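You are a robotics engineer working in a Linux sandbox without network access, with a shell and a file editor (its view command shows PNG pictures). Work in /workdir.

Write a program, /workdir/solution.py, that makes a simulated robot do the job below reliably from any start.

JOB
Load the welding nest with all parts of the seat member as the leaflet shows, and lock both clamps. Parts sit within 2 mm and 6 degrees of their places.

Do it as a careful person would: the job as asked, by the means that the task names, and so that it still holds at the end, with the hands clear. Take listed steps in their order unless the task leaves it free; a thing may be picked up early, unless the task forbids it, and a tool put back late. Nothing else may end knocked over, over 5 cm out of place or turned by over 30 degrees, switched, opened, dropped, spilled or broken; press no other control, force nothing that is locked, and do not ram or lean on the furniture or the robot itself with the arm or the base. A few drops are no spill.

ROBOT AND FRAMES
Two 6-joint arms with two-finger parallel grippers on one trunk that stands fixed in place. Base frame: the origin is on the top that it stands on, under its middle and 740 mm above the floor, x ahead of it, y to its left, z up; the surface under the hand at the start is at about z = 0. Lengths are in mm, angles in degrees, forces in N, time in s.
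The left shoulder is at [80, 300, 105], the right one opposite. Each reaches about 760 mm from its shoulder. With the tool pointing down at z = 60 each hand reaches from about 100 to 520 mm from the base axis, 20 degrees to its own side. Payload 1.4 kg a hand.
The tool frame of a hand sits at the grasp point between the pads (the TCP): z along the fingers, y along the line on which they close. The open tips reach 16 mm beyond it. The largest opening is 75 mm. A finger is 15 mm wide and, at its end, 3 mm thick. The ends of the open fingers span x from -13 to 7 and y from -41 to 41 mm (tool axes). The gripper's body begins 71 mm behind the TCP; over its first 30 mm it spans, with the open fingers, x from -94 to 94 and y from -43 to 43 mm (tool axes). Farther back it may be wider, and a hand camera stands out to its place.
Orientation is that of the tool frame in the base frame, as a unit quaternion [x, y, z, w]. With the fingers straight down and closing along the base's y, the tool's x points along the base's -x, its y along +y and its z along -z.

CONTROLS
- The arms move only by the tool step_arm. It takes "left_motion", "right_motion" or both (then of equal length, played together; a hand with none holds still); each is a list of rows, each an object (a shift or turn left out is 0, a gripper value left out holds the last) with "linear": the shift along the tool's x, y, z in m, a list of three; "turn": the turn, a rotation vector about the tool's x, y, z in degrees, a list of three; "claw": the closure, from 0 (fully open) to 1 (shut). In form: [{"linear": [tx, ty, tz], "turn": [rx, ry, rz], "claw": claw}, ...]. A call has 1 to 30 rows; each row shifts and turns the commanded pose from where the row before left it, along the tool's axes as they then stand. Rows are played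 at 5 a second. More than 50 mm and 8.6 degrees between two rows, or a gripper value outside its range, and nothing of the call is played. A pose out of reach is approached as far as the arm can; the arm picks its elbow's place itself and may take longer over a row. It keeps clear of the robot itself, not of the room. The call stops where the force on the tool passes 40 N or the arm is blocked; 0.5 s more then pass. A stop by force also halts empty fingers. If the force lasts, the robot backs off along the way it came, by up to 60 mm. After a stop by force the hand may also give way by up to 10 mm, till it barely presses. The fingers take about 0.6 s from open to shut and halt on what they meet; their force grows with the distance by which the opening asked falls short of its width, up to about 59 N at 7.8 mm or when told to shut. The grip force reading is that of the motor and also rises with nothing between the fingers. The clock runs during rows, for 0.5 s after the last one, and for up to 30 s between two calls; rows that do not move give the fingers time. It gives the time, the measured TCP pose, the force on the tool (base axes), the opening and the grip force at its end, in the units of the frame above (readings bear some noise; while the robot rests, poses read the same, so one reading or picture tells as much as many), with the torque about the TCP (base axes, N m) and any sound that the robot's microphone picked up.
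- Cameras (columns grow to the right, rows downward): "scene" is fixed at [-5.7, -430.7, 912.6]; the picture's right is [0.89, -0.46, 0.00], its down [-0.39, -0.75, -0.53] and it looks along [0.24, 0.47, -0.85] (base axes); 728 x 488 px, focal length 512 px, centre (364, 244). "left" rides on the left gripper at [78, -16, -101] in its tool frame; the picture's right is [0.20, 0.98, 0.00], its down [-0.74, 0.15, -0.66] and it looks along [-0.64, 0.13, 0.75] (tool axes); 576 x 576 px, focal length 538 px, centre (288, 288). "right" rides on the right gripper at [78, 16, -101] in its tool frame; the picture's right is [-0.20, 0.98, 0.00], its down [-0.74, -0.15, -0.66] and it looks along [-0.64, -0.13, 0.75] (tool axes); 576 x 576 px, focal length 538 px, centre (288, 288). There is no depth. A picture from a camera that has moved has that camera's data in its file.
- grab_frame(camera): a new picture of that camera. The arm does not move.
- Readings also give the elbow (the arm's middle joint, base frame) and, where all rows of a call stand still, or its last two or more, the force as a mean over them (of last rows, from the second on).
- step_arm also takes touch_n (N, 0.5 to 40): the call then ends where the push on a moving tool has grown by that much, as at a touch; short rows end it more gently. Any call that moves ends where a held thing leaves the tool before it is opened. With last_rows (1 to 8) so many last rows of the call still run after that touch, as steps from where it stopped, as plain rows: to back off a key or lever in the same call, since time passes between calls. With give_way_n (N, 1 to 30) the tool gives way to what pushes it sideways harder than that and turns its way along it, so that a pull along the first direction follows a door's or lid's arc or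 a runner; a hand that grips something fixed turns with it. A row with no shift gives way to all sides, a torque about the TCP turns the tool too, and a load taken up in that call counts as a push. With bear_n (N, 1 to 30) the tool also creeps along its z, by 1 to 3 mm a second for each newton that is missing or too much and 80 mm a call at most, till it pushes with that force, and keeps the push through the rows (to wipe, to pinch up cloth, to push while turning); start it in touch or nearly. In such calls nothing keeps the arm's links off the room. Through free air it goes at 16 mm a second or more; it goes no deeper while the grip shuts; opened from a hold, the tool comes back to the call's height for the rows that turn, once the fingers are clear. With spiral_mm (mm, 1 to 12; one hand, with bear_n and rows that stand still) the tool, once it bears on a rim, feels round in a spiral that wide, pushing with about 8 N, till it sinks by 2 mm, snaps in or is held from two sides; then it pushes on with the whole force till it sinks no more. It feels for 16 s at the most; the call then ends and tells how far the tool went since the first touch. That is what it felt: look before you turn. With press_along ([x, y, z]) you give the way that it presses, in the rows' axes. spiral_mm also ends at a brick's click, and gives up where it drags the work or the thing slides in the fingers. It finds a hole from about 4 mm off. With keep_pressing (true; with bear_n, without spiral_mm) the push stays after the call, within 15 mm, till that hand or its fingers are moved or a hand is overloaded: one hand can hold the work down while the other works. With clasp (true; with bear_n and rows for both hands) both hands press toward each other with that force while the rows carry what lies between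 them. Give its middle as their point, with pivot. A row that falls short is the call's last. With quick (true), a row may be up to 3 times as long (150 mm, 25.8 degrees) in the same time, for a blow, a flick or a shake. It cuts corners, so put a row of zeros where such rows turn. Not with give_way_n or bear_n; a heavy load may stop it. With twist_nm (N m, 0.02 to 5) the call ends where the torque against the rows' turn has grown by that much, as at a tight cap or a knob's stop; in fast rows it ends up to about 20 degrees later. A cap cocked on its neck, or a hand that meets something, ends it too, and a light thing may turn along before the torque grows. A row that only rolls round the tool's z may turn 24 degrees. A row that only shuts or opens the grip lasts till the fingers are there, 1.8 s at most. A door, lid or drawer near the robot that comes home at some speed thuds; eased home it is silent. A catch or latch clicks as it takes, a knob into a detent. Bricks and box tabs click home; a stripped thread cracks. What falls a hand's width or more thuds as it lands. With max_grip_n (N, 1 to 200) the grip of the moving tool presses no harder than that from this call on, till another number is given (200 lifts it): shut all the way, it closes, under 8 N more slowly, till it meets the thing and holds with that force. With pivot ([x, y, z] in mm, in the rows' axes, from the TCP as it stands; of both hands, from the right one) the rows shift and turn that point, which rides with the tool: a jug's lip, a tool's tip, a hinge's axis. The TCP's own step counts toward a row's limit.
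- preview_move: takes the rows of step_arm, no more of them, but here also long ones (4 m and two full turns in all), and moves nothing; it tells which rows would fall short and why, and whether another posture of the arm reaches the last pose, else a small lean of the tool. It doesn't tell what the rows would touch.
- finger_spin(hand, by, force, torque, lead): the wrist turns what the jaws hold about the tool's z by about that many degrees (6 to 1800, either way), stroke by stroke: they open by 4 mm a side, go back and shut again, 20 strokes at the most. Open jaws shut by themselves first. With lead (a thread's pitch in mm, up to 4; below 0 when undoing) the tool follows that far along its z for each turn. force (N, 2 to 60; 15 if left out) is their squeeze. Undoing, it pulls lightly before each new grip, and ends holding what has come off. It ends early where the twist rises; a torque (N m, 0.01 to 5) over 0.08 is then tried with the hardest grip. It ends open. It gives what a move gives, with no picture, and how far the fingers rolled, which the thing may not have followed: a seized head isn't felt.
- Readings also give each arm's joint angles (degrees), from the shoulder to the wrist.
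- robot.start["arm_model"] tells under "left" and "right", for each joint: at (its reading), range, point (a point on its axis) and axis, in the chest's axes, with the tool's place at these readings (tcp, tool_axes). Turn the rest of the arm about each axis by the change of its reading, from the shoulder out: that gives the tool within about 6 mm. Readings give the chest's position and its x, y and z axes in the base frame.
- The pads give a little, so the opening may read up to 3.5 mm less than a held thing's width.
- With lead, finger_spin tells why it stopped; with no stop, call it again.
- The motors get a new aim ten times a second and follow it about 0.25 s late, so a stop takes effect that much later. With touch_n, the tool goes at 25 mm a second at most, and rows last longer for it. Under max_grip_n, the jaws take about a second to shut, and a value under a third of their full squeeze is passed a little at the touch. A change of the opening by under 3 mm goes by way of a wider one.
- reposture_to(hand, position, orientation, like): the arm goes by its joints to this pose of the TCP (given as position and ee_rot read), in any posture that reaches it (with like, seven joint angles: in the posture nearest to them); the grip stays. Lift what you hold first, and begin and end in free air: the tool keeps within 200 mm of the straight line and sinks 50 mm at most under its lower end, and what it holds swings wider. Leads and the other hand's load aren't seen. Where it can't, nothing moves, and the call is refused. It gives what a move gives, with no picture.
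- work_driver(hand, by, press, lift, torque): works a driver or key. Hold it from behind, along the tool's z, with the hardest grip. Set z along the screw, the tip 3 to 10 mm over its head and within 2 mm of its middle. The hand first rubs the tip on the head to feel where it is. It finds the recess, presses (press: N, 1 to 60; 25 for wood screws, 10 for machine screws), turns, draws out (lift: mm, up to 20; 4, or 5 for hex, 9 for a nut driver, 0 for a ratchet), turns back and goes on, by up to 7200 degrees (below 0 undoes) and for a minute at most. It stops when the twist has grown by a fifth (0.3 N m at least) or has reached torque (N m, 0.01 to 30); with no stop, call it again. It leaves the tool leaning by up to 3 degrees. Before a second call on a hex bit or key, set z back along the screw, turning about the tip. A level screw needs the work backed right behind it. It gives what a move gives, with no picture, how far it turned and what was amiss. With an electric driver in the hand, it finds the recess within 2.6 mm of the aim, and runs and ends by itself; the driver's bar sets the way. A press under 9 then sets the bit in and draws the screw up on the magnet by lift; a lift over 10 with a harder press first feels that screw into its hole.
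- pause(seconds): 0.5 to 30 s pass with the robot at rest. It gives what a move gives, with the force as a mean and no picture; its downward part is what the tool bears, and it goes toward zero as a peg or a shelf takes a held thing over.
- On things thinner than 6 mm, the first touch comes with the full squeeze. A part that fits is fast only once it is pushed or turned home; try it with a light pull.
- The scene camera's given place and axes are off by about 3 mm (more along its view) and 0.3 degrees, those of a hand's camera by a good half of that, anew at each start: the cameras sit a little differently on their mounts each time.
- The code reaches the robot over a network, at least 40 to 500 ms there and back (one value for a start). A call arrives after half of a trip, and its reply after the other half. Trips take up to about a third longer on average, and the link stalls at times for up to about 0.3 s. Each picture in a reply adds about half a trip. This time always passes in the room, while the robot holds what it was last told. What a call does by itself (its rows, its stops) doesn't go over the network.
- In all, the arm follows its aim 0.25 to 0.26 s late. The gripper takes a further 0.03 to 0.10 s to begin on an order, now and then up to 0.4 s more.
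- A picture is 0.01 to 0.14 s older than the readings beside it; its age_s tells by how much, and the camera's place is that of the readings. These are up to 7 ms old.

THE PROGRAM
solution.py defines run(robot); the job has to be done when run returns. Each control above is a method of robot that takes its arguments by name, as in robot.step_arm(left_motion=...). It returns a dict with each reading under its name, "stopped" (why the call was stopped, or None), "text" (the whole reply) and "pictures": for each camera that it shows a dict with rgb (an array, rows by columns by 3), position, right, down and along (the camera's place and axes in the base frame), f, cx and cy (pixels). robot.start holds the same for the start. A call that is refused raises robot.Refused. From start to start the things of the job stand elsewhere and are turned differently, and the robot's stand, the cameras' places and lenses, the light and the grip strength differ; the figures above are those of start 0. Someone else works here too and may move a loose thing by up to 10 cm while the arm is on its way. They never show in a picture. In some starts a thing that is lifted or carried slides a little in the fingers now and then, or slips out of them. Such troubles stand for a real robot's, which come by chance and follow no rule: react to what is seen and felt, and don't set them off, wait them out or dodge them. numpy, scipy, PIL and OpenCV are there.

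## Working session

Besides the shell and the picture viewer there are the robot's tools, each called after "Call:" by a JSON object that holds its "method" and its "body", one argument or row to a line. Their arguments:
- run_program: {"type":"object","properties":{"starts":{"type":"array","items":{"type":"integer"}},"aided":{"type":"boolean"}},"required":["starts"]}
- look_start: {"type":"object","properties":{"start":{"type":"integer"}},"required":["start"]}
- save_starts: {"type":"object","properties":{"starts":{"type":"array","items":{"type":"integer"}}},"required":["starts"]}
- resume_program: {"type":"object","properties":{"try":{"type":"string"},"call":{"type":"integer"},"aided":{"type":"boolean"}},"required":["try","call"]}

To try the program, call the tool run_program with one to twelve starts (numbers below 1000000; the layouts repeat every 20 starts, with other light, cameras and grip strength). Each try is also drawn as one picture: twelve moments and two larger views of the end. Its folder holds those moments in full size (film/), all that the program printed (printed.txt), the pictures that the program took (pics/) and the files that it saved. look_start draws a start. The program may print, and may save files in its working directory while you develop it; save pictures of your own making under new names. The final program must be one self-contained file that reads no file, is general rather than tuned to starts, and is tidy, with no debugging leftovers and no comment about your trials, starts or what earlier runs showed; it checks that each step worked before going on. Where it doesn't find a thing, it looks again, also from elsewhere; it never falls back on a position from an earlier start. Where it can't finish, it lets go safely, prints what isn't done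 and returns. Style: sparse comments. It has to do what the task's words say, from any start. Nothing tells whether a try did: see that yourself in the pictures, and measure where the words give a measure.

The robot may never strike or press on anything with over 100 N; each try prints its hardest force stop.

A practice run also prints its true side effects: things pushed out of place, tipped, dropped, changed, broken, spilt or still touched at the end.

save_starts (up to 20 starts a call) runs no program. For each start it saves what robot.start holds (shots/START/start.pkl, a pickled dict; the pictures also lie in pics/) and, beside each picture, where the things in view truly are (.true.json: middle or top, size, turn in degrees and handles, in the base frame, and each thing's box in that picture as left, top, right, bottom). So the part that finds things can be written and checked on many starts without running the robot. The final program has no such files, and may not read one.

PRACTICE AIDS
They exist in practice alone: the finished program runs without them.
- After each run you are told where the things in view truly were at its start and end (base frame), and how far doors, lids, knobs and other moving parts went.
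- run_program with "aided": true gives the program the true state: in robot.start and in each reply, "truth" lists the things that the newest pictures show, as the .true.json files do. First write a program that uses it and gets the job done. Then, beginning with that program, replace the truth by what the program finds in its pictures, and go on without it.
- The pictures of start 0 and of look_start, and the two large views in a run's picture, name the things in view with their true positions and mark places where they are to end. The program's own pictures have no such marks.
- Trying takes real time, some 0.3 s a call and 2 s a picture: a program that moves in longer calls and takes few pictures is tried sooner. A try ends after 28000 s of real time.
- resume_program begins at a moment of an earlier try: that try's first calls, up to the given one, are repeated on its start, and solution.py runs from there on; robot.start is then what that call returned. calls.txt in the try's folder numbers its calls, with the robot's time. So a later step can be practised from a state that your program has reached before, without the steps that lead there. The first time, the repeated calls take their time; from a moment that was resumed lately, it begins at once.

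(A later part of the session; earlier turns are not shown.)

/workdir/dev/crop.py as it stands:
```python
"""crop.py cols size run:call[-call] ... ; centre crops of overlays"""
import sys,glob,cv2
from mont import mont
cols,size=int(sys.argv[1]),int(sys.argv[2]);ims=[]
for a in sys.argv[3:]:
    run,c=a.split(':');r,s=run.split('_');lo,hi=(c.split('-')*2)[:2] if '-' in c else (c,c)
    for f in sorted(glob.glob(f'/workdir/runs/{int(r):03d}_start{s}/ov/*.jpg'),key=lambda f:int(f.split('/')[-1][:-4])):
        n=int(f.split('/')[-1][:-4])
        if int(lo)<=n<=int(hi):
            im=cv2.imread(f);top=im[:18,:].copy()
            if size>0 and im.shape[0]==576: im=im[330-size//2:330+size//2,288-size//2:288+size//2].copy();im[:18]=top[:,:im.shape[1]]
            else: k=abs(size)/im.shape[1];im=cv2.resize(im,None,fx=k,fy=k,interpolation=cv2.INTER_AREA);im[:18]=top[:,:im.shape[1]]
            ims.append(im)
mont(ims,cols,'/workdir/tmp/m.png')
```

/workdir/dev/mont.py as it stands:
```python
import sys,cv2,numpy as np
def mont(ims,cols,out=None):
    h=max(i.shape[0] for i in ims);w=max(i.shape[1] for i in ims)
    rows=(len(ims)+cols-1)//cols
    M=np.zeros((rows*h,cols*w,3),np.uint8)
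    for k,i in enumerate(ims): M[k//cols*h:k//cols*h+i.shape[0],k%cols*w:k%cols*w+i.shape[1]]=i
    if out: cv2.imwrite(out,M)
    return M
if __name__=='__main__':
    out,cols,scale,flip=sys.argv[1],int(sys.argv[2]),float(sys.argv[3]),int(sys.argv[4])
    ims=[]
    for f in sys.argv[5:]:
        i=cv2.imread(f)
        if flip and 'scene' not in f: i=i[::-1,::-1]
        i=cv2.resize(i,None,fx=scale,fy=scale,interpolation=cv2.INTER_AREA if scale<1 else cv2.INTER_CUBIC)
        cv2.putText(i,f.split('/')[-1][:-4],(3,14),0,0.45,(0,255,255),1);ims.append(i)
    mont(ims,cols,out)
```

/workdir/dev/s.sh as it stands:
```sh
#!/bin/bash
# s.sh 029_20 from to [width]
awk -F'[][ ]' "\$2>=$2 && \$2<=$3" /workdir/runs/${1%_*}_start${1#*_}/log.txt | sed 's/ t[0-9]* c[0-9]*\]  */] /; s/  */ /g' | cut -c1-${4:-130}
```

Call:
{"method": "run_program", "body": {
  "starts": [20,21,25,29,30,31],
  "aided": true
}}

```text
start 20: the program ran to its end; ended at 952 s after 552 calls; force stops 0; side effects: none; picture: runs/036_start20/film.png
truly, at the start (base frame, mm): narrow channel middle [132.0, 75.0, 9.0], turned -68.0 degrees; short stiffener middle [441.0, 422.0, 16.0], turned -177.0 degrees; flanged pressing middle [260.0, 389.0, 18.0], turned -70.0 degrees; seat bracket middle [503.0, 207.0, 15.0], turned 16.0 degrees; crush tube middle [314.0, -233.0, 16.0], turned -23.0 degrees; seat bracket middle [230.0, -145.0, 15.0], turned 81.0 degrees; yellow weld nut middle [199.0, -319.0, 5.0], turned 26.0 degrees; yellow weld nut middle [306.0, -106.0, 5.0], turned 12.0 degrees; yellow weld nut middle [506.0, 52.0, 5.0], turned -76.0 degrees; yellow weld nut middle [60.0, -113.0, 5.0], turned 172.0 degrees; red nest clamp middle [417.0, 154.0, 106.0],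 turned to 98.0 degrees (shut -3.0, open 98.0); orange nest clamp middle [417.0, 46.0, 106.0], turned to 98.0 degrees (shut -3.0, open 98.0); leaflet middle [696.0, 137.0, 133.0], turned -89.0 degrees
truly, at the end (base frame, mm): flanged pressing middle [315.0, 100.0, 48.0], turned -90.0 degrees; seat bracket middle [315.0, 158.0, 82.0], turned 90.0 degrees; seat bracket middle [315.0, 42.0, 82.0], turned -90.0 degrees; yellow weld nut middle [199.0, -319.0, 5.0], turned 26.0 degrees; yellow weld nut middle [506.0, 52.0, 5.0], turned -76.0 degrees; yellow weld nut middle [60.0, -113.0, 5.0], turned 172.0 degrees
truly, parts that move: red nest clamp turns from -3 (shut) to 98 (open) degrees: 98 at the start, 98 to 98 on the way, 98 at the end; orange nest clamp turns from -3 (shut) to 98 (open) degrees: 98 at the start, 98 to 98 on the way, 98 at the end
Trying again: a part slipped out.
Trying again: the narrow channel does not sit in its place.
Trying again: a part slipped out.
Trying again: a part slipped out.
Trying again: a part slipped out.
Trying again: a part slipped out.
Trying again: a part slipped out.
All parts are loaded and both clamps are locked.

start 21: the program ran to its end; ended at 1294 s after 589 calls; force stops 0; side effects: none; picture: runs/036_start21/film.png
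truly, at the start (base frame, mm): narrow channel middle [157.0, 126.0, 9.0], turned -106.0 degrees; short stiffener middle [487.0, 292.0, 16.0], turned 59.0 degrees; flanged pressing middle [339.0, 395.0, 18.0], turned -119.0 degrees; crush tube middle [330.0, -363.0, 16.0], turned -161.0 degrees; seat bracket middle [175.0, -139.0, 15.0], turned -16.0 degrees; crush tube middle [300.0, -158.0, 16.0], turned 85.0 degrees; seat bracket middle [184.0, -226.0, 15.0], turned 167.0 degrees; yellow weld nut middle [434.0, -174.0, 5.0], turned -119.0 degrees; yellow weld nut middle [442.0, -373.0, 5.0], turned 114.0 degrees; yellow weld nut middle [471.0, -307.0, 5.0], turned -153.0 degrees; red nest clamp middle [417.0, 104.0, 106.0], turned to 98.0 degrees (shut -3.0, open 98.0); orange nest clamp middle [417.0, -4.0, 106.0], turned to 98.0 degrees (shut -3.0, open 98.0); leaflet middle [720.0, 123.0, 133.0], turned -95.0 degrees
truly, at the end (base frame, mm): narrow channel middle [315.0, 50.0, 39.0], turned -90.0 degrees; flanged pressing middle [315.0, 50.0, 48.0], turned 90.0 degrees; crush tube middle [315.0, 130.0, 48.0], turned -150.0 degrees; seat bracket middle [315.0, -8.0, 82.0], turned -90.0 degrees; seat bracket middle [315.0, 108.0, 82.0], turned 90.0 degrees; yellow weld nut middle [434.0, -174.0, 5.0], turned -119.0 degrees; yellow weld nut middle [442.0, -373.0, 5.0], turned 114.0 degrees; yellow weld nut middle [480.0, 10.0, 5.0], turned -149.0 degrees; yellow weld nut middle [471.0, -307.0, 5.0], turned -153.0 degrees
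truly, parts that move: red nest clamp turns from -3 (shut) to 98 (open) degrees: 98 at the start, 98 to 98 on the way, 98 at the end; orange nest clamp turns from -3 (shut) to 98 (open) degrees: 98 at the start, 98 to 98 on the way, 98 at the end
Trying again: a part slipped out.
Trying again: a part slipped out.
Trying again: a part slipped out.
Trying again: a part slipped out.
Trying again: a part slipped out.
Trying again: the seat bracket does not sit in its place.
Trying again: a part slipped out.
All parts are loaded and both clamps are locked.

start 25: the program ran to its end; ended at 827 s after 483 calls; force stops 0; side effects: none; picture: runs/036_start25/film.png
truly, at the start (base frame, mm): narrow channel middle [66.0, 594.0, 9.0], turned 103.0 degrees; short stiffener middle [173.0, 544.0, 16.0], turned -59.0 degrees; flanged pressing middle [445.0, 565.0, 18.0], turned -105.0 degrees; crush tube middle [539.0, 293.0, 16.0], turned -169.0 degrees; seat bracket middle [174.0, 175.0, 15.0], turned -166.0 degrees; crush tube middle [437.0, 140.0, 16.0], turned 129.0 degrees; yellow weld nut middle [382.0, 104.0, 5.0], turned -167.0 degrees; yellow weld nut middle [389.0, -3.0, 5.0], turned 125.0 degrees; yellow weld nut middle [248.0, 82.0, 5.0], turned -175.0 degrees; yellow weld nut middle [499.0, 350.0, 5.0], turned 36.0 degrees; orange nest clamp middle [417.0, 246.0, 106.0], turned to 98.0 degrees (shut -3.0, open 98.0); red nest clamp middle [417.0, 354.0, 106.0], turned to 98.0 degrees (shut -3.0, open 98.0); leaflet middle [708.0, 313.0, 133.0], turned -85.0 degrees
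truly, at the end (base frame, mm): narrow channel middle [315.0, 300.0, 39.0], turned 90.0 degrees; flanged pressing middle [315.0, 300.0, 48.0], turned -90.0 degrees; seat bracket middle [315.0, 358.0, 82.0], turned 90.0 degrees; seat bracket middle [315.0, 242.0, 82.0], turned -90.0 degrees; yellow weld nut middle [382.0, 104.0, 5.0], turned -167.0 degrees; yellow weld nut middle [389.0, -3.0, 5.0], turned 125.0 degrees; yellow weld nut middle [499.0, 350.0, 5.0], turned 36.0 degrees
truly, parts that move: orange nest clamp turns from -3 (shut) to 98 (open) degrees: 98 at the start, 98 to 98 on the way, 98 at the end; red nest clamp turns from -3 (shut) to 98 (open) degrees: 98 at the start, 98 to 98 on the way, 98 at the end
Trying again: a part slipped out.
Trying again: a part slipped out.
Trying again: a part slipped out.
Trying again: a part slipped out.
Trying again: a part slipped out.
All parts are loaded and both clamps are locked.

start 29: the program ran to its end; ended at 1088 s after 537 calls; force stops 0; side effects: none; picture: runs/036_start29/film.png
truly, at the start (base frame, mm): narrow channel middle [183.0, 473.0, 9.0], turned -79.0 degrees; short stiffener middle [652.0, 426.0, 16.0], turned 156.0 degrees; flanged pressing middle [364.0, 489.0, 18.0], turned -93.0 degrees; crush tube middle [525.0, 95.0, 16.0], turned -152.0 degrees; seat bracket middle [155.0, 105.0, 15.0], turned -77.0 degrees; crush tube middle [301.0, -16.0, 16.0], turned -66.0 degrees; seat bracket middle [469.0, -127.0, 15.0], turned -67.0 degrees; yellow weld nut middle [381.0, -113.0, 5.0], turned -150.0 degrees; yellow weld nut middle [301.0, -311.0, 5.0], turned -92.0 degrees; yellow weld nut middle [396.0, -12.0, 5.0], turned 109.0 degrees; yellow weld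 nut middle [95.0, -6.0, 5.0], turned 9.0 degrees; red nest clamp middle [417.0, 254.0, 107.0], turned to 97.7 degrees (shut -3.0, open 98.0); orange nest clamp middle [417.0, 146.0, 106.0], turned to 98.0 degrees (shut -3.0, open 98.0)
truly, at the end (base frame, mm): narrow channel middle [315.0, 200.0, 39.0], turned 90.0 degrees; flanged pressing middle [315.0, 200.0, 48.0], turned -90.0 degrees; seat bracket middle [315.0, 142.0, 82.0], turned -90.0 degrees; seat bracket middle [315.0, 258.0, 82.0], turned 90.0 degrees; yellow weld nut middle [381.0, -113.0, 5.0], turned -150.0 degrees; yellow weld nut middle [301.0, -311.0, 5.0], turned -92.0 degrees; yellow weld nut middle [396.0, -12.0, 5.0], turned 109.0 degrees; yellow weld nut middle [95.0, -6.0, 5.0], turned 9.0 degrees
truly, parts that move: red nest clamp turns from -3 (shut) to 98 (open) degrees: 97.7 at the start, 97.7 to 97.7 on the way, 97.7 at the end; orange nest clamp turns from -3 (shut) to 98 (open) degrees: 98 at the start, 98 to 98 on the way, 98 at the end
Trying again: a part slipped out.
Trying again: the narrow channel is not where it was.
Trying again: a part slipped out.
Trying again: a part slipped out.
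Trying again: a part slipped out.
Trying again: a part slipped out.
Trying again: a part slipped out.
All parts are loaded and both clamps are locked.

start 30: the program ran to its end; ended at 748 s after 446 calls; force stops 0; side effects: none; picture: runs/036_start30/film.png
truly, at the start (base frame, mm): narrow channel middle [106.0, 94.0, 9.0], turned -85.0 degrees; short stiffener middle [132.0, -128.0, 16.0], turned 131.0 degrees; flanged pressing middle [370.0, 95.0, 18.0], turned -92.0 degrees; crush tube middle [416.0, -517.0, 16.0], turned -10.0 degrees; seat bracket middle [264.0, -421.0, 15.0], turned -99.0 degrees; crush tube middle [343.0, -397.0, 16.0], turned 44.0 degrees; seat bracket middle [128.0, -439.0, 15.0], turned 104.0 degrees; yellow weld nut middle [383.0, -478.0, 5.0], turned 1.0 degrees; yellow weld nut middle [472.0, -524.0, 5.0], turned -157.0 degrees; yellow weld nut middle [368.0, -612.0, 5.0], turned -166.0 degrees; yellow weld nut middle [361.0, -529.0, 5.0], turned -17.0 degrees; notebook middle [730.0, 350.0, 7.0], turned -98.0 degrees; orange nest clamp middle [417.0, -254.0, 106.0], turned to 98.0 degrees (shut -3.0, open 98.0); red nest clamp middle [417.0, -146.0, 106.0], turned to 98.0 degrees (shut -3.0, open 98.0)
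truly, at the end (base frame, mm): narrow channel middle [315.0, -200.0, 39.0], turned -90.0 degrees; flanged pressing middle [315.0, -200.0, 48.0], turned -90.0 degrees; seat bracket middle [315.0, -258.0, 82.0], turned -90.0 degrees; seat bracket middle [315.0, -142.0, 82.0], turned 90.0 degrees; yellow weld nut middle [383.0, -478.0, 5.0], turned 1.0 degrees; yellow weld nut middle [472.0, -524.0, 5.0], turned -157.0 degrees; yellow weld nut middle [368.0, -612.0, 5.0], turned -166.0 degrees; yellow weld nut middle [361.0, -529.0, 5.0], turned -17.0 degrees
truly, parts that move: orange nest clamp turns from -3 (shut) to 98 (open) degrees: 98 at the start, 98 to 98 on the way, 98 at the end; red nest clamp turns from -3 (shut) to 98 (open) degrees: 98 at the start, 98 to 98 on the way, 98 at the end
Trying again: the fingers missed the narrow channel.
Trying again: a part slipped out.
Trying again: a part slipped out.
Trying again: a part slipped out.
Trying again: the seat bracket does not sit in its place.
Trying again: a part slipped out.
All parts are loaded and both clamps are locked.

start 31: the program ran to its end; ended at 2066 s after 934 calls; force stops 0; side effects: none; picture: runs/036_start31/film.png
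truly, at the start (base frame, mm): narrow channel middle [44.0, 149.0, 9.0], turned 10.0 degrees; short stiffener middle [342.0, 160.0, 16.0], turned 143.0 degrees; flanged pressing middle [246.0, 337.0, 18.0], turned -24.0 degrees; crush tube middle [439.0, -106.0, 16.0], turned -146.0 degrees; seat bracket middle [123.0, -132.0, 15.0], turned 88.0 degrees; crush tube middle [493.0, -100.0, 16.0], turned -47.0 degrees; seat bracket middle [341.0, -316.0, 15.0], turned 89.0 degrees; yellow weld nut middle [469.0, -374.0, 5.0], turned 41.0 degrees; yellow weld nut middle [443.0, 37.0, 5.0], turned -74.0 degrees; yellow weld nut middle [132.0, -218.0, 5.0], turned 74.0 degrees; orange nest clamp middle [367.0, -104.0, 106.0], turned to 98.0 degrees (shut -3.0, open 98.0); red nest clamp middle [367.0, 4.0, 106.0], turned to 98.0 degrees (shut -3.0, open 98.0); notebook middle [680.0, 500.0, 7.0], turned -98.0 degrees; leaflet middle [665.0, -8.0, 133.0], turned -82.0 degrees
truly, at the end (base frame, mm): narrow channel middle [265.0, -50.0, 39.0], turned 90.0 degrees; flanged pressing middle [265.0, -50.0, 48.0], turned -90.0 degrees; seat bracket middle [248.0, 19.0, 45.0], turned 90.0 degrees; seat bracket middle [265.0, -108.0, 82.0], turned -90.0 degrees; yellow weld nut middle [331.0, -493.0, 5.0], turned 59.0 degrees; yellow weld nut middle [469.0, -374.0, 5.0], turned 41.0 degrees; yellow weld nut middle [443.0, 37.0, 5.0], turned -74.0 degrees; yellow weld nut middle [132.0, -218.0, 5.0], turned 74.0 degrees; red nest clamp middle [367.0, 4.0, 106.0], turned to 98.0 degrees (shut -3.0, open 98.0); orange nest clamp middle [367.0, -104.0, 106.0], turned to 98.0 degrees (shut -3.0, open 98.0)
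truly, parts that move: orange nest clamp turns from -3 (shut) to 98 (open) degrees: 98 at the start, 98 to 98 on the way, 98 at the end; red nest clamp turns from -3 (shut) to 98 (open) degrees: 98 at the start, 98 to 98 on the way, 98 at the end
Trying again: a part slipped out.
Trying again: a part slipped out.
Trying again: a part slipped out.
Trying again: stopped in row 8 (right hand): the held thing left the tool; the commanded pose is now the measured one.
Trying again: a part slipped out.
Trying again: a part slipped out.
Trying again: the seat bracket does not sit in its place.
Trying again: the way to the seat bracket is blocked.
Trying again: the seat bracket is not where it was.
Trying again: the way to the seat bracket is blocked.
Trying again: the way to the seat bracket is blocked.
Trying again: the way to the seat bracket is blocked.
Trying again: the way to the seat bracket is blocked.
EXC 934 SystemError('dev limit')
```

```bash
cd /workdir; for d in runs/036_*; do echo == $d; grep "NOTE" $d/log.txt | sed 's/ t[0-9]* c[0-9]*\]  *NOTE/]/; s/  */ /g' | cut -c1-90 | tr '\n' ' '; echo; done
```

```text
== runs/036_start20
[46] drop channel at [-11.5 -19.3 117. ] from 59.0 [54] fell to [-162. -42. 9.] tilt 180 [134] loaded narrow channel [154] drop tube at [ 5.5 -218.4 102.3] from 59.0 [159] fell to [ 20. -226. 9.] tilt 90 [206] loaded crush tube [227] drop tube at [ -45.3 -158.7 117.9] from 47.0 [232] fell to [ -7. -201. 19.] tilt 89 [306] loaded crush tube [322] drop stiffener at [ 90.1 289. 70.6] from 58.0 [327] fell to [106. 317. 16.] tilt 0 [359] loaded short stiffener [421] drop bracket at [-154.5 -121.1 25.6] from 58.0 [430] fell to [-148. -110. 15.] tilt 0 [468] loaded seat bracket [512] drop bracket at [ -1.5 232.2 98.4] from 59.0 [517] fell to [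 18. 278. 15.] tilt 0 [550] loaded seat bracket 
== runs/036_start21
[73] drop tube at [ -2.2 -121. 120.6] from 61.0 [81] fell to [ -20. -169. 9.] tilt 90 [134] loaded crush tube [154] drop tube at [-80.7 -27.2 101.7] from 43.0 [159] fell to [-106. -92. 9.] tilt 90 [248] loaded crush tube [264] drop stiffener at [ 60.2 185.9 101.3] from 56.0 [269] fell to [ 86. 191. 16.] tilt 0 [305] loaded short stiffener [322] drop pressing at [ 10.4 293.8 103.5] from 61.0 [327] fell to [ 25. 331. 18.] tilt 0 [367] loaded flanged pressing [383] drop bracket at [ -4.3 -50.3 110. ] from 52.0 [394] fell to [-132. -69. 1.] tilt 162 [507] loaded seat bracket [522] drop bracket at [ -84.8 -248. 88.1] from 56.0 [527] fell to [-106. -274. 15.] tilt 0 [586] loaded seat bracket 
== runs/036_start25
[113] drop tube at [155. 137.9 103.6] from 57.0 [121] fell to [185. 83. 16.] tilt 0 [159] loaded crush tube [179] drop stiffener at [-133. 188.7 112.3] from 58.0 [184] fell to [-165. 163. 16.] tilt 0 [216] loaded short stiffener [239] drop pressing at [-80. 214.8 153.4] from 63.0 [244] fell to [-62. 236. 18.] tilt 0 [277] loaded flanged pressing [305] drop bracket at [ 11.9 -174.9 115.3] from 61.0 [313] fell to [ -29. -255. 15.] tilt 0 [344] loaded seat bracket [359] drop bracket at [-78.9 -89.2 143.5] from 61.0 [364] fell to [-118. -121. 7.] tilt 153 [480] loaded seat bracket 
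== runs/036_start29
[30] drop channel at [-46.6 210.7 155.6] from 58.0 [38] fell to [-63. 210. 29.] tilt 11 [82] loaded narrow channel [102] drop tube at [ -29.3 -110. 120.1] from 60.0 [111] fell to [ -31. -156. 16.] tilt 0 [150] loaded crush tube [171] drop tube at [199.3 -95.6 150.3] from 54.0 [179] fell to [ 159. -251. 9.] tilt 90 [250] loaded crush tube [290] drop stiffener at [226.3 213.8 111.7] from 47.0 [295] fell to [297. 241. 16.] tilt 0 [347] loaded short stiffener [362] drop pressing at [-41.1 203.9 112.6] from 53.0 [367] fell to [-21. 262. 18.] tilt 0 [400] loaded flanged pressing [483] drop bracket at [-137.3 -158. 87.1] from 58.0 [494] fell to [-134. -183. 15.] tilt 0 [535] loaded seat bracket 
== runs/036_start30
[55] drop channel at [-56. 186.4 117.2] from 54.0 [60] fell to [-112. 276. 9.] tilt 0 [99] loaded narrow channel [222] drop pressing at [-10.4 239.7 128.6] from 53.0 [227] fell to [ 14. 256. 18.] tilt 0 [265] loaded flanged pressing [282] drop bracket at [ -0.9 -52.5 109. ] from 58.0 [290] fell to [ 24. -239. 15.] tilt 0 [334] loaded seat bracket [379] drop bracket at [-135.2 -340.9 79.4] from 59.0 [384] fell to [-173. -430. 18.] tilt 90 [444] loaded seat bracket 
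== runs/036_start31
[69] drop channel at [ 7.9 290.2 93.5] from 61.0 [74] fell to [ 28. 307. 10.] tilt 4 [146] loaded narrow channel [277] drop tube at [ 69.3 -171.2 86.6] from 56.0 [285] fell to [ -7. -389. 9.] tilt 90 [430] loaded crush tube [485] drop pressing at [ 34.2 313.9 91.9] from 61.0 [490] fell to [ 23. 365. 17.] tilt 0 [533] loaded flanged pressing [575] drop bracket at [-163.8 -70.6 108.2] from 58.0 [580] fell to [-161. -83. 15.] tilt 0 [621] loaded seat bracket [636] drop bracket at [ -2.9 55.9 111.1] from 62.0 [644] fell to [-10. 69. 46.] tilt 107  try: old(s,kind,seat);P(' NOTE loaded',kind.name) if id(seat) in DROPS else 0 
```

```bash
cd /workdir; dev/s.sh 036_30 14 54 150 | grep -v "anchor\|see nest\|see nut\|review"; dev/s.sh 036_31 640 934 140 | grep "plan\|settle\|TROUBLE in f\|RUMM\|NEW\|GONE" | head -60; python3 dev/crop.py 4 400 36_30:26-42 36_31:655-690
```

```text
[19] see channel 0.89 n109 d [-0.1 -4.8 1.8 0.4 -0.3 -0.6] vs truth [ 3. 2.6 -0.1] tilt 0
[19] PICK right 
[21] settle 0.9/2.5 in 1
[22] see channel 0.08 n126 d [-0.5 -1.5 -2.4 -0.2 0.8 0.2] vs truth [-24. -52.4 -0.1] tilt 0
[24] settle 1.4/1.5 in 1
[25] see channel 0.10 n130 d [ 0.2 -3.1 0. -0.5 -0.7 1. ] vs truth [-24. -52.4 -0.1] tilt 0
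[28] settle 0.8/1.2 in 3
[29] width 1.5
[30] TROUBLE in pick : the fingers missed the narrow channel
[30] TROUBLE in fetch : the fingers missed the narrow channel
[30] RECOVER
[31] FETCH narrow channel 
[32] plan channel [126.1 147.3 -0. -0. -0. 94.6] 16 right w44 square cost 2 at [-3. 0. 21.] z [ 2.8 0. -9.6] q [ 83.4 36. -11.1 49. 4.5 -13.6] give 0
[32] INSPECT right 
[36] see channel 0.84 n135 d [ -3.4 -19.2 -0.7 0.4 0.8 -0.2] vs truth [14.6 3.1 -0.1] tilt 0
[36] FETCH narrow channel 
[37] plan channel [129.1 148.8 0. 0.1 0. 95.2] 22 right w44 square cost 3 at [-4. 0. 21.] z [ 4.1 0. -9.1] q [ 80.8 29.5 1.2 36.1 6.9 -15.5] give 17
[41] see channel 0.88 n107 d [-1.4 -7.4 0.8 0.1 0. -0.4] vs truth [ 1.6 2.5 -0.1] tilt 0
[41] PICK right 
[42] settle 2.1/2.5 in 0
[43] see channel 0.88 n111 d [-0.4 -0.8 -0.5 0.4 0.1 -0. ] vs truth [ 1.6 2.5 -0. ] tilt 0
[47] settle 1.1/1.5 in 3
[48] see channel 0.89 n118 d [-0.5 -1.5 -0.1 0.1 0.1 -0.2] vs truth [ 1.7 2.5 -0. ] tilt 0
[50] settle 1.1/1.2 in 2
[51] width 43.3
[53] see channel 0.76 n124 d [-0.5 0.1 0.3 0.4 -0. -0. ] vs truth [ 3. 2.6 -1.3] tilt 0
[54] DELIVER right 
[54] INSERT right 
[701] RUMMAGE seat bracket
[717] plan bracket [229.7 14. 47.9 106. 0.4 89.1] 107 right w2 cost 40 at [47. 20. 15.] z [-0. -9.6 2.8] q [ 57.1 35. -18.6 70.7 1. 59.1] gi
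[724] plan bracket [229.1 15.3 51. 106. 0.4 89.6] 134 right w2 cost 35 at [47. 6. 16.] z [-0. -9.6 2.8] q [ 57.7 35.5 -16.7 68.6 1.2 59.2] g
[730] settle 1.8/2.5 in 1
[742] settle 16.2/1.5 in 10
[742] TROUBLE in fetch : the way to the seat bracket is blocked
[747] plan bracket [229.3 15.7 50.4 106.5 0.2 89.6] 169 right w2 cost 34 at [ 8. -3. 1.] z [ 4.1 -9.1 -0. ] q [ 53.2 19. 10.2 46.7 28.2 -28.
[751] plan bracket [229.2 15.4 50.5 106.4 0.2 89.5] 169 right w2 cost 34 at [ 8. -3. 1.] z [ 4.1 -9.1 -0. ] q [ 53.8 19.2 9.7 47.4 28.3 -28.
[755] review right GONE bracket(229,15;0.73) [1, 2, 1, 1, 1, 4] doubt 938
[755] TROUBLE in fetch : the seat bracket is not where it was
[794] RUMMAGE seat bracket
[809] plan bracket [229.5 14. 48.4 107.2 0.4 89.2] 135 right w2 cost 39 at [5. 3. 1.] z [ 4.2 -9.1 -0. ] q [ 52.6 18.4 10.4 47.3 28.6 -28.8]
[816] plan bracket [229. 15.3 51.1 106.6 0.4 89.4] 163 left w2 cost 35 at [13. -3. 1.] z [-5.2 -8.5 -0. ] q [-43.2 10. 23.7 45.6 -34.5 37.3]
[824] plan bracket [229.3 15.1 50.3 106.9 0.5 89.5] 154 right w2 cost 34 at [ 8. -3. 1.] z [ 4.2 -9.1 -0. ] q [ 53.2 19. 10.2 46.8 28.5 -28.
[833] settle 2.4/2.5 in 0
[844] settle 25.8/1.5 in 9
[844] TROUBLE in fetch : the way to the seat bracket is blocked
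[849] plan bracket [229.4 14.9 50.8 107.2 0.7 89.6] 159 left w2 cost 44 at [17. 2. 1.] z [-6. -8. -0.] q [-40.3 6.9 28.1 41.1 -39. 37.4] giv
[856] plan bracket [228.8 16.1 50.8 107.2 0.5 89.4] 170 left w2 cost 36 at [13. -3. 1.] z [-5.2 -8.5 0. ] q [-43. 10.3 23.6 45.9 -35.1 37.8]
[861] settle 2.4/2.5 in 0
[869] settle 21.8/1.5 in 6
[869] TROUBLE in fetch : the way to the seat bracket is blocked
[876] plan bracket [229. 15.8 50.5 107.2 0.5 89.6] 175 left w2 cost 39 at [15. 19. 1.] z [-4. -9.2 0. ] q [-44.6 14.5 11.8 59.7 -29.5 39.1] 
[883] plan bracket [228.7 15.7 50.6 107.2 0.4 89.5] 182 left w2 cost 37 at [-26. 6. 1.] z [-4. -9.2 0. ] q [-49.7 20.4 6.9 56.1 -29.1 33.8] 
[889] settle 0.8/2.5 in 1
[901] settle 17.4/1.5 in 10
[901] TROUBLE in fetch : the way to the seat bracket is blocked
[908] plan bracket [228.9 16. 50.7 107.5 0.4 89.7] 176 right w2 cost 36 at [ 7. 20. 1.] z [ 2.2 -9.8 0. ] q [ 55.5 28.3 -8.8 67.1 22.7 -31. 
[912] plan bracket [228.4 15.2 50.8 107.5 0.4 89.4] 170 right w2 cost 36 at [47. 6. 16.] z [ 0. -9.5 3. ] q [ 57.7 35.5 -16.6 68.6 1.5 59.2]
[918] settle 2.0/2.5 in 1
[925] settle 16.4/1.5 in 5
[925] TROUBLE in fetch : the way to the seat bracket is blocked
[930] plan bracket [228.4 15.7 50.7 107.7 0.3 89.6] 183 right w2 cost 44 at [ 3. 17. 1.] z [ 6.2 -7.8 -0. ] q [ 47.9 9.2 22. 33.6 37.5 -26.6
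[934] plan bracket [228.3 15.3 50.7 107.7 0.3 89.5] 184 right w2 cost 41 at [ 4. 18. 1.] z [ 5.4 -8.4 -0. ] q [ 50.1 13.2 14.7 42.5 34.3 -28
```

View /workdir/tmp/m.png

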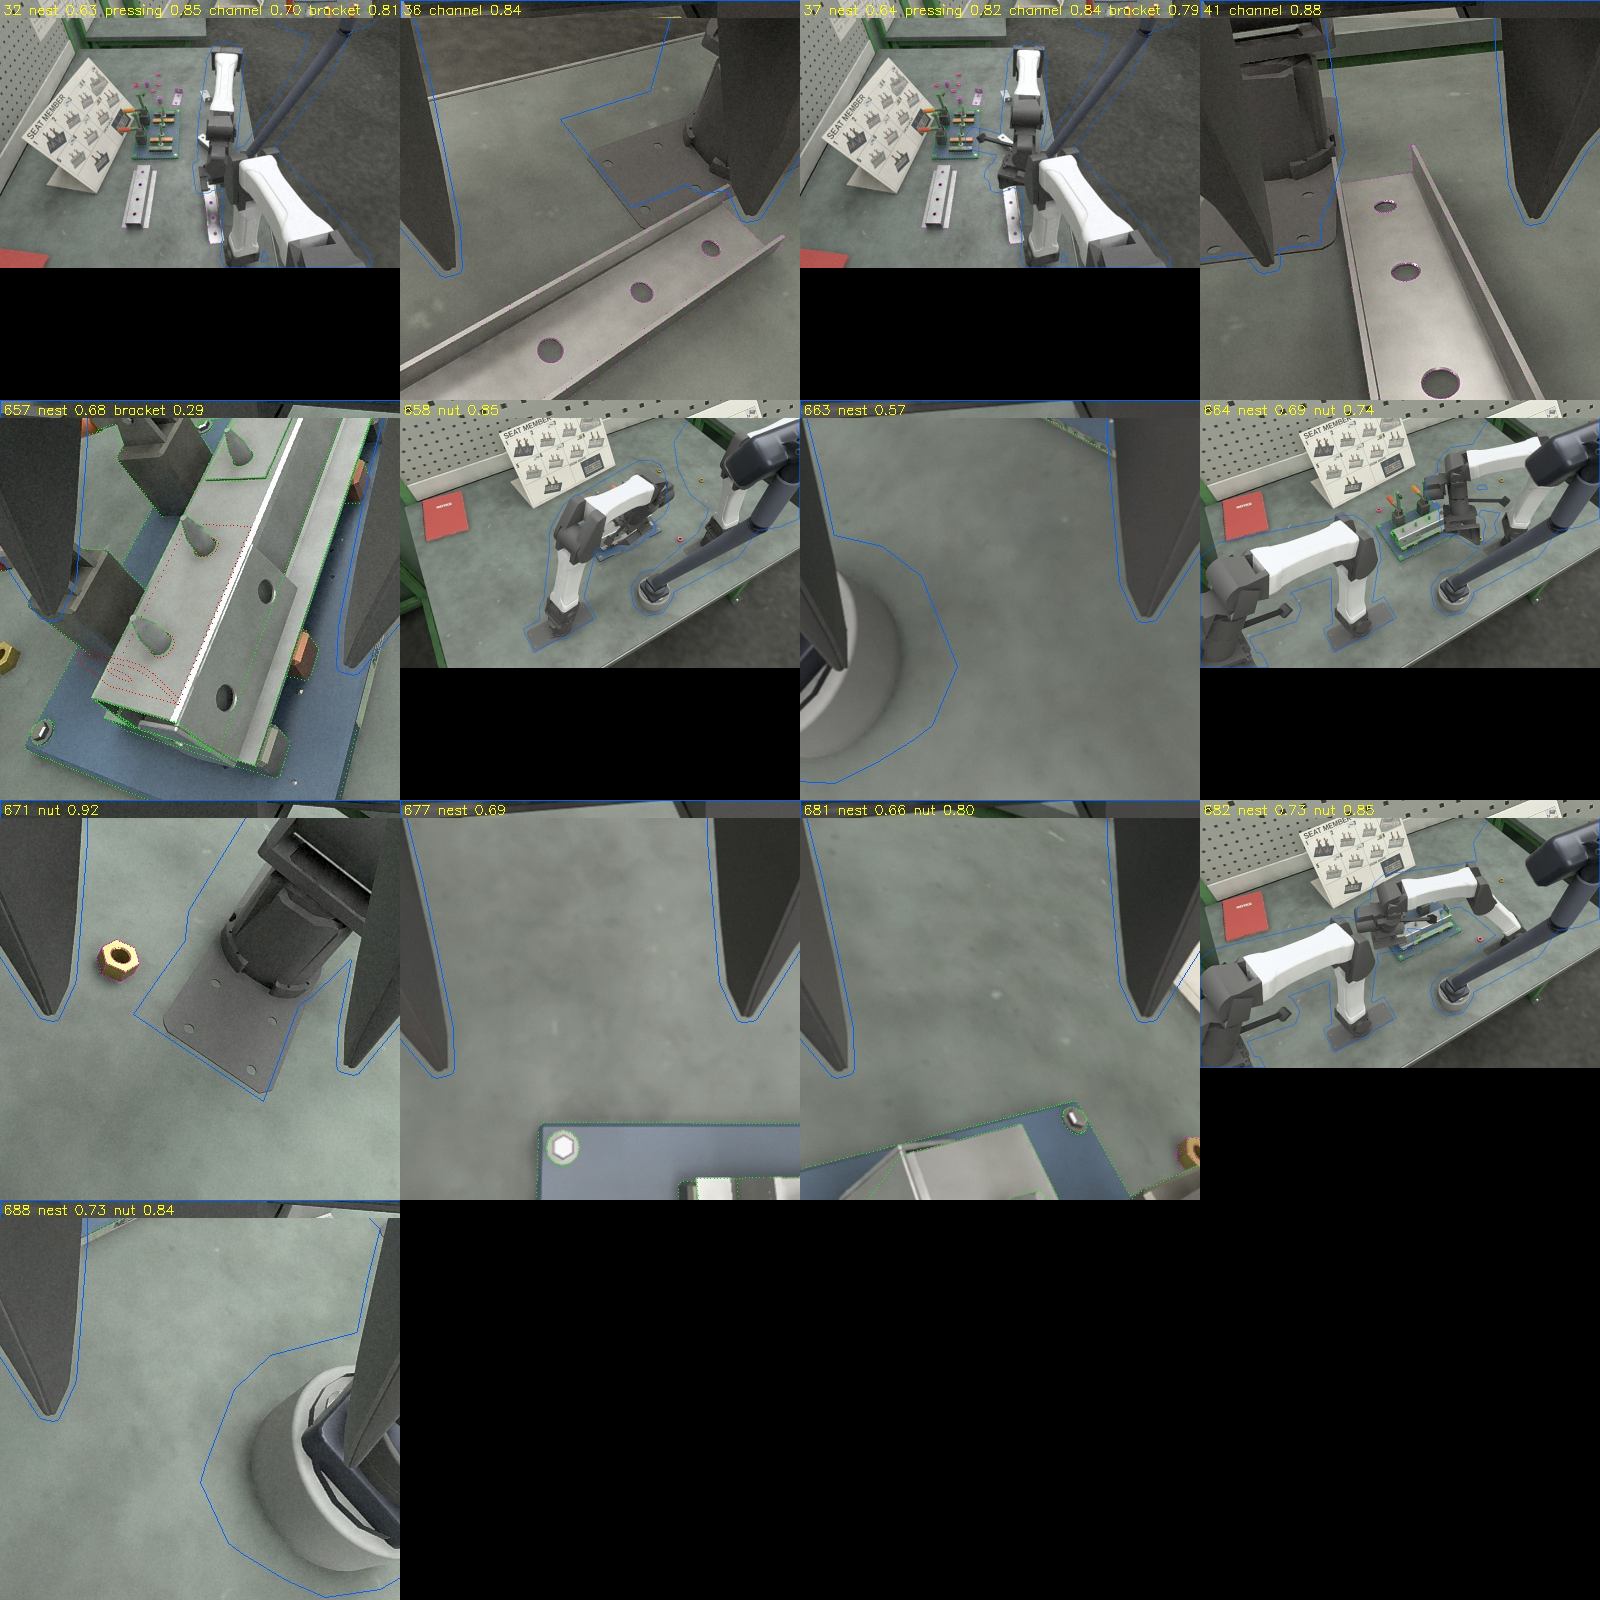

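```bash
cd /workdir && wc -l src/*.py && grep -n "part.score\|def sight" src/*.py
```

```text
   176 src/a_geom.py
   168 src/b_models.py
   230 src/c_vision.py
   226 src/d_chart.py
    69 src/e_filter.py
   271 src/f_arm.py
    99 src/g_room.py
   383 src/h_cell.py
   565 src/i_job.py
  2187 total
src/h_cell.py:183:        part.score = score
src/h_cell.py:201:                    part.score, seen[part] = fit.score, fit.weight
src/h_cell.py:297:            if part.score or part not in self.parts:
src/i_job.py:175:    def sight(self, arm, part):
src/i_job.py:181:            part.score = score if share > 0.6 or count > 120 else max(score, part.score)
src/i_job.py:182:        if part.score < part.kind.faint:
src/i_job.py:199:        for part in raised or sorted(self.loose(kind), key=lambda part: -part.score)[:len(kind.seats)]:
```

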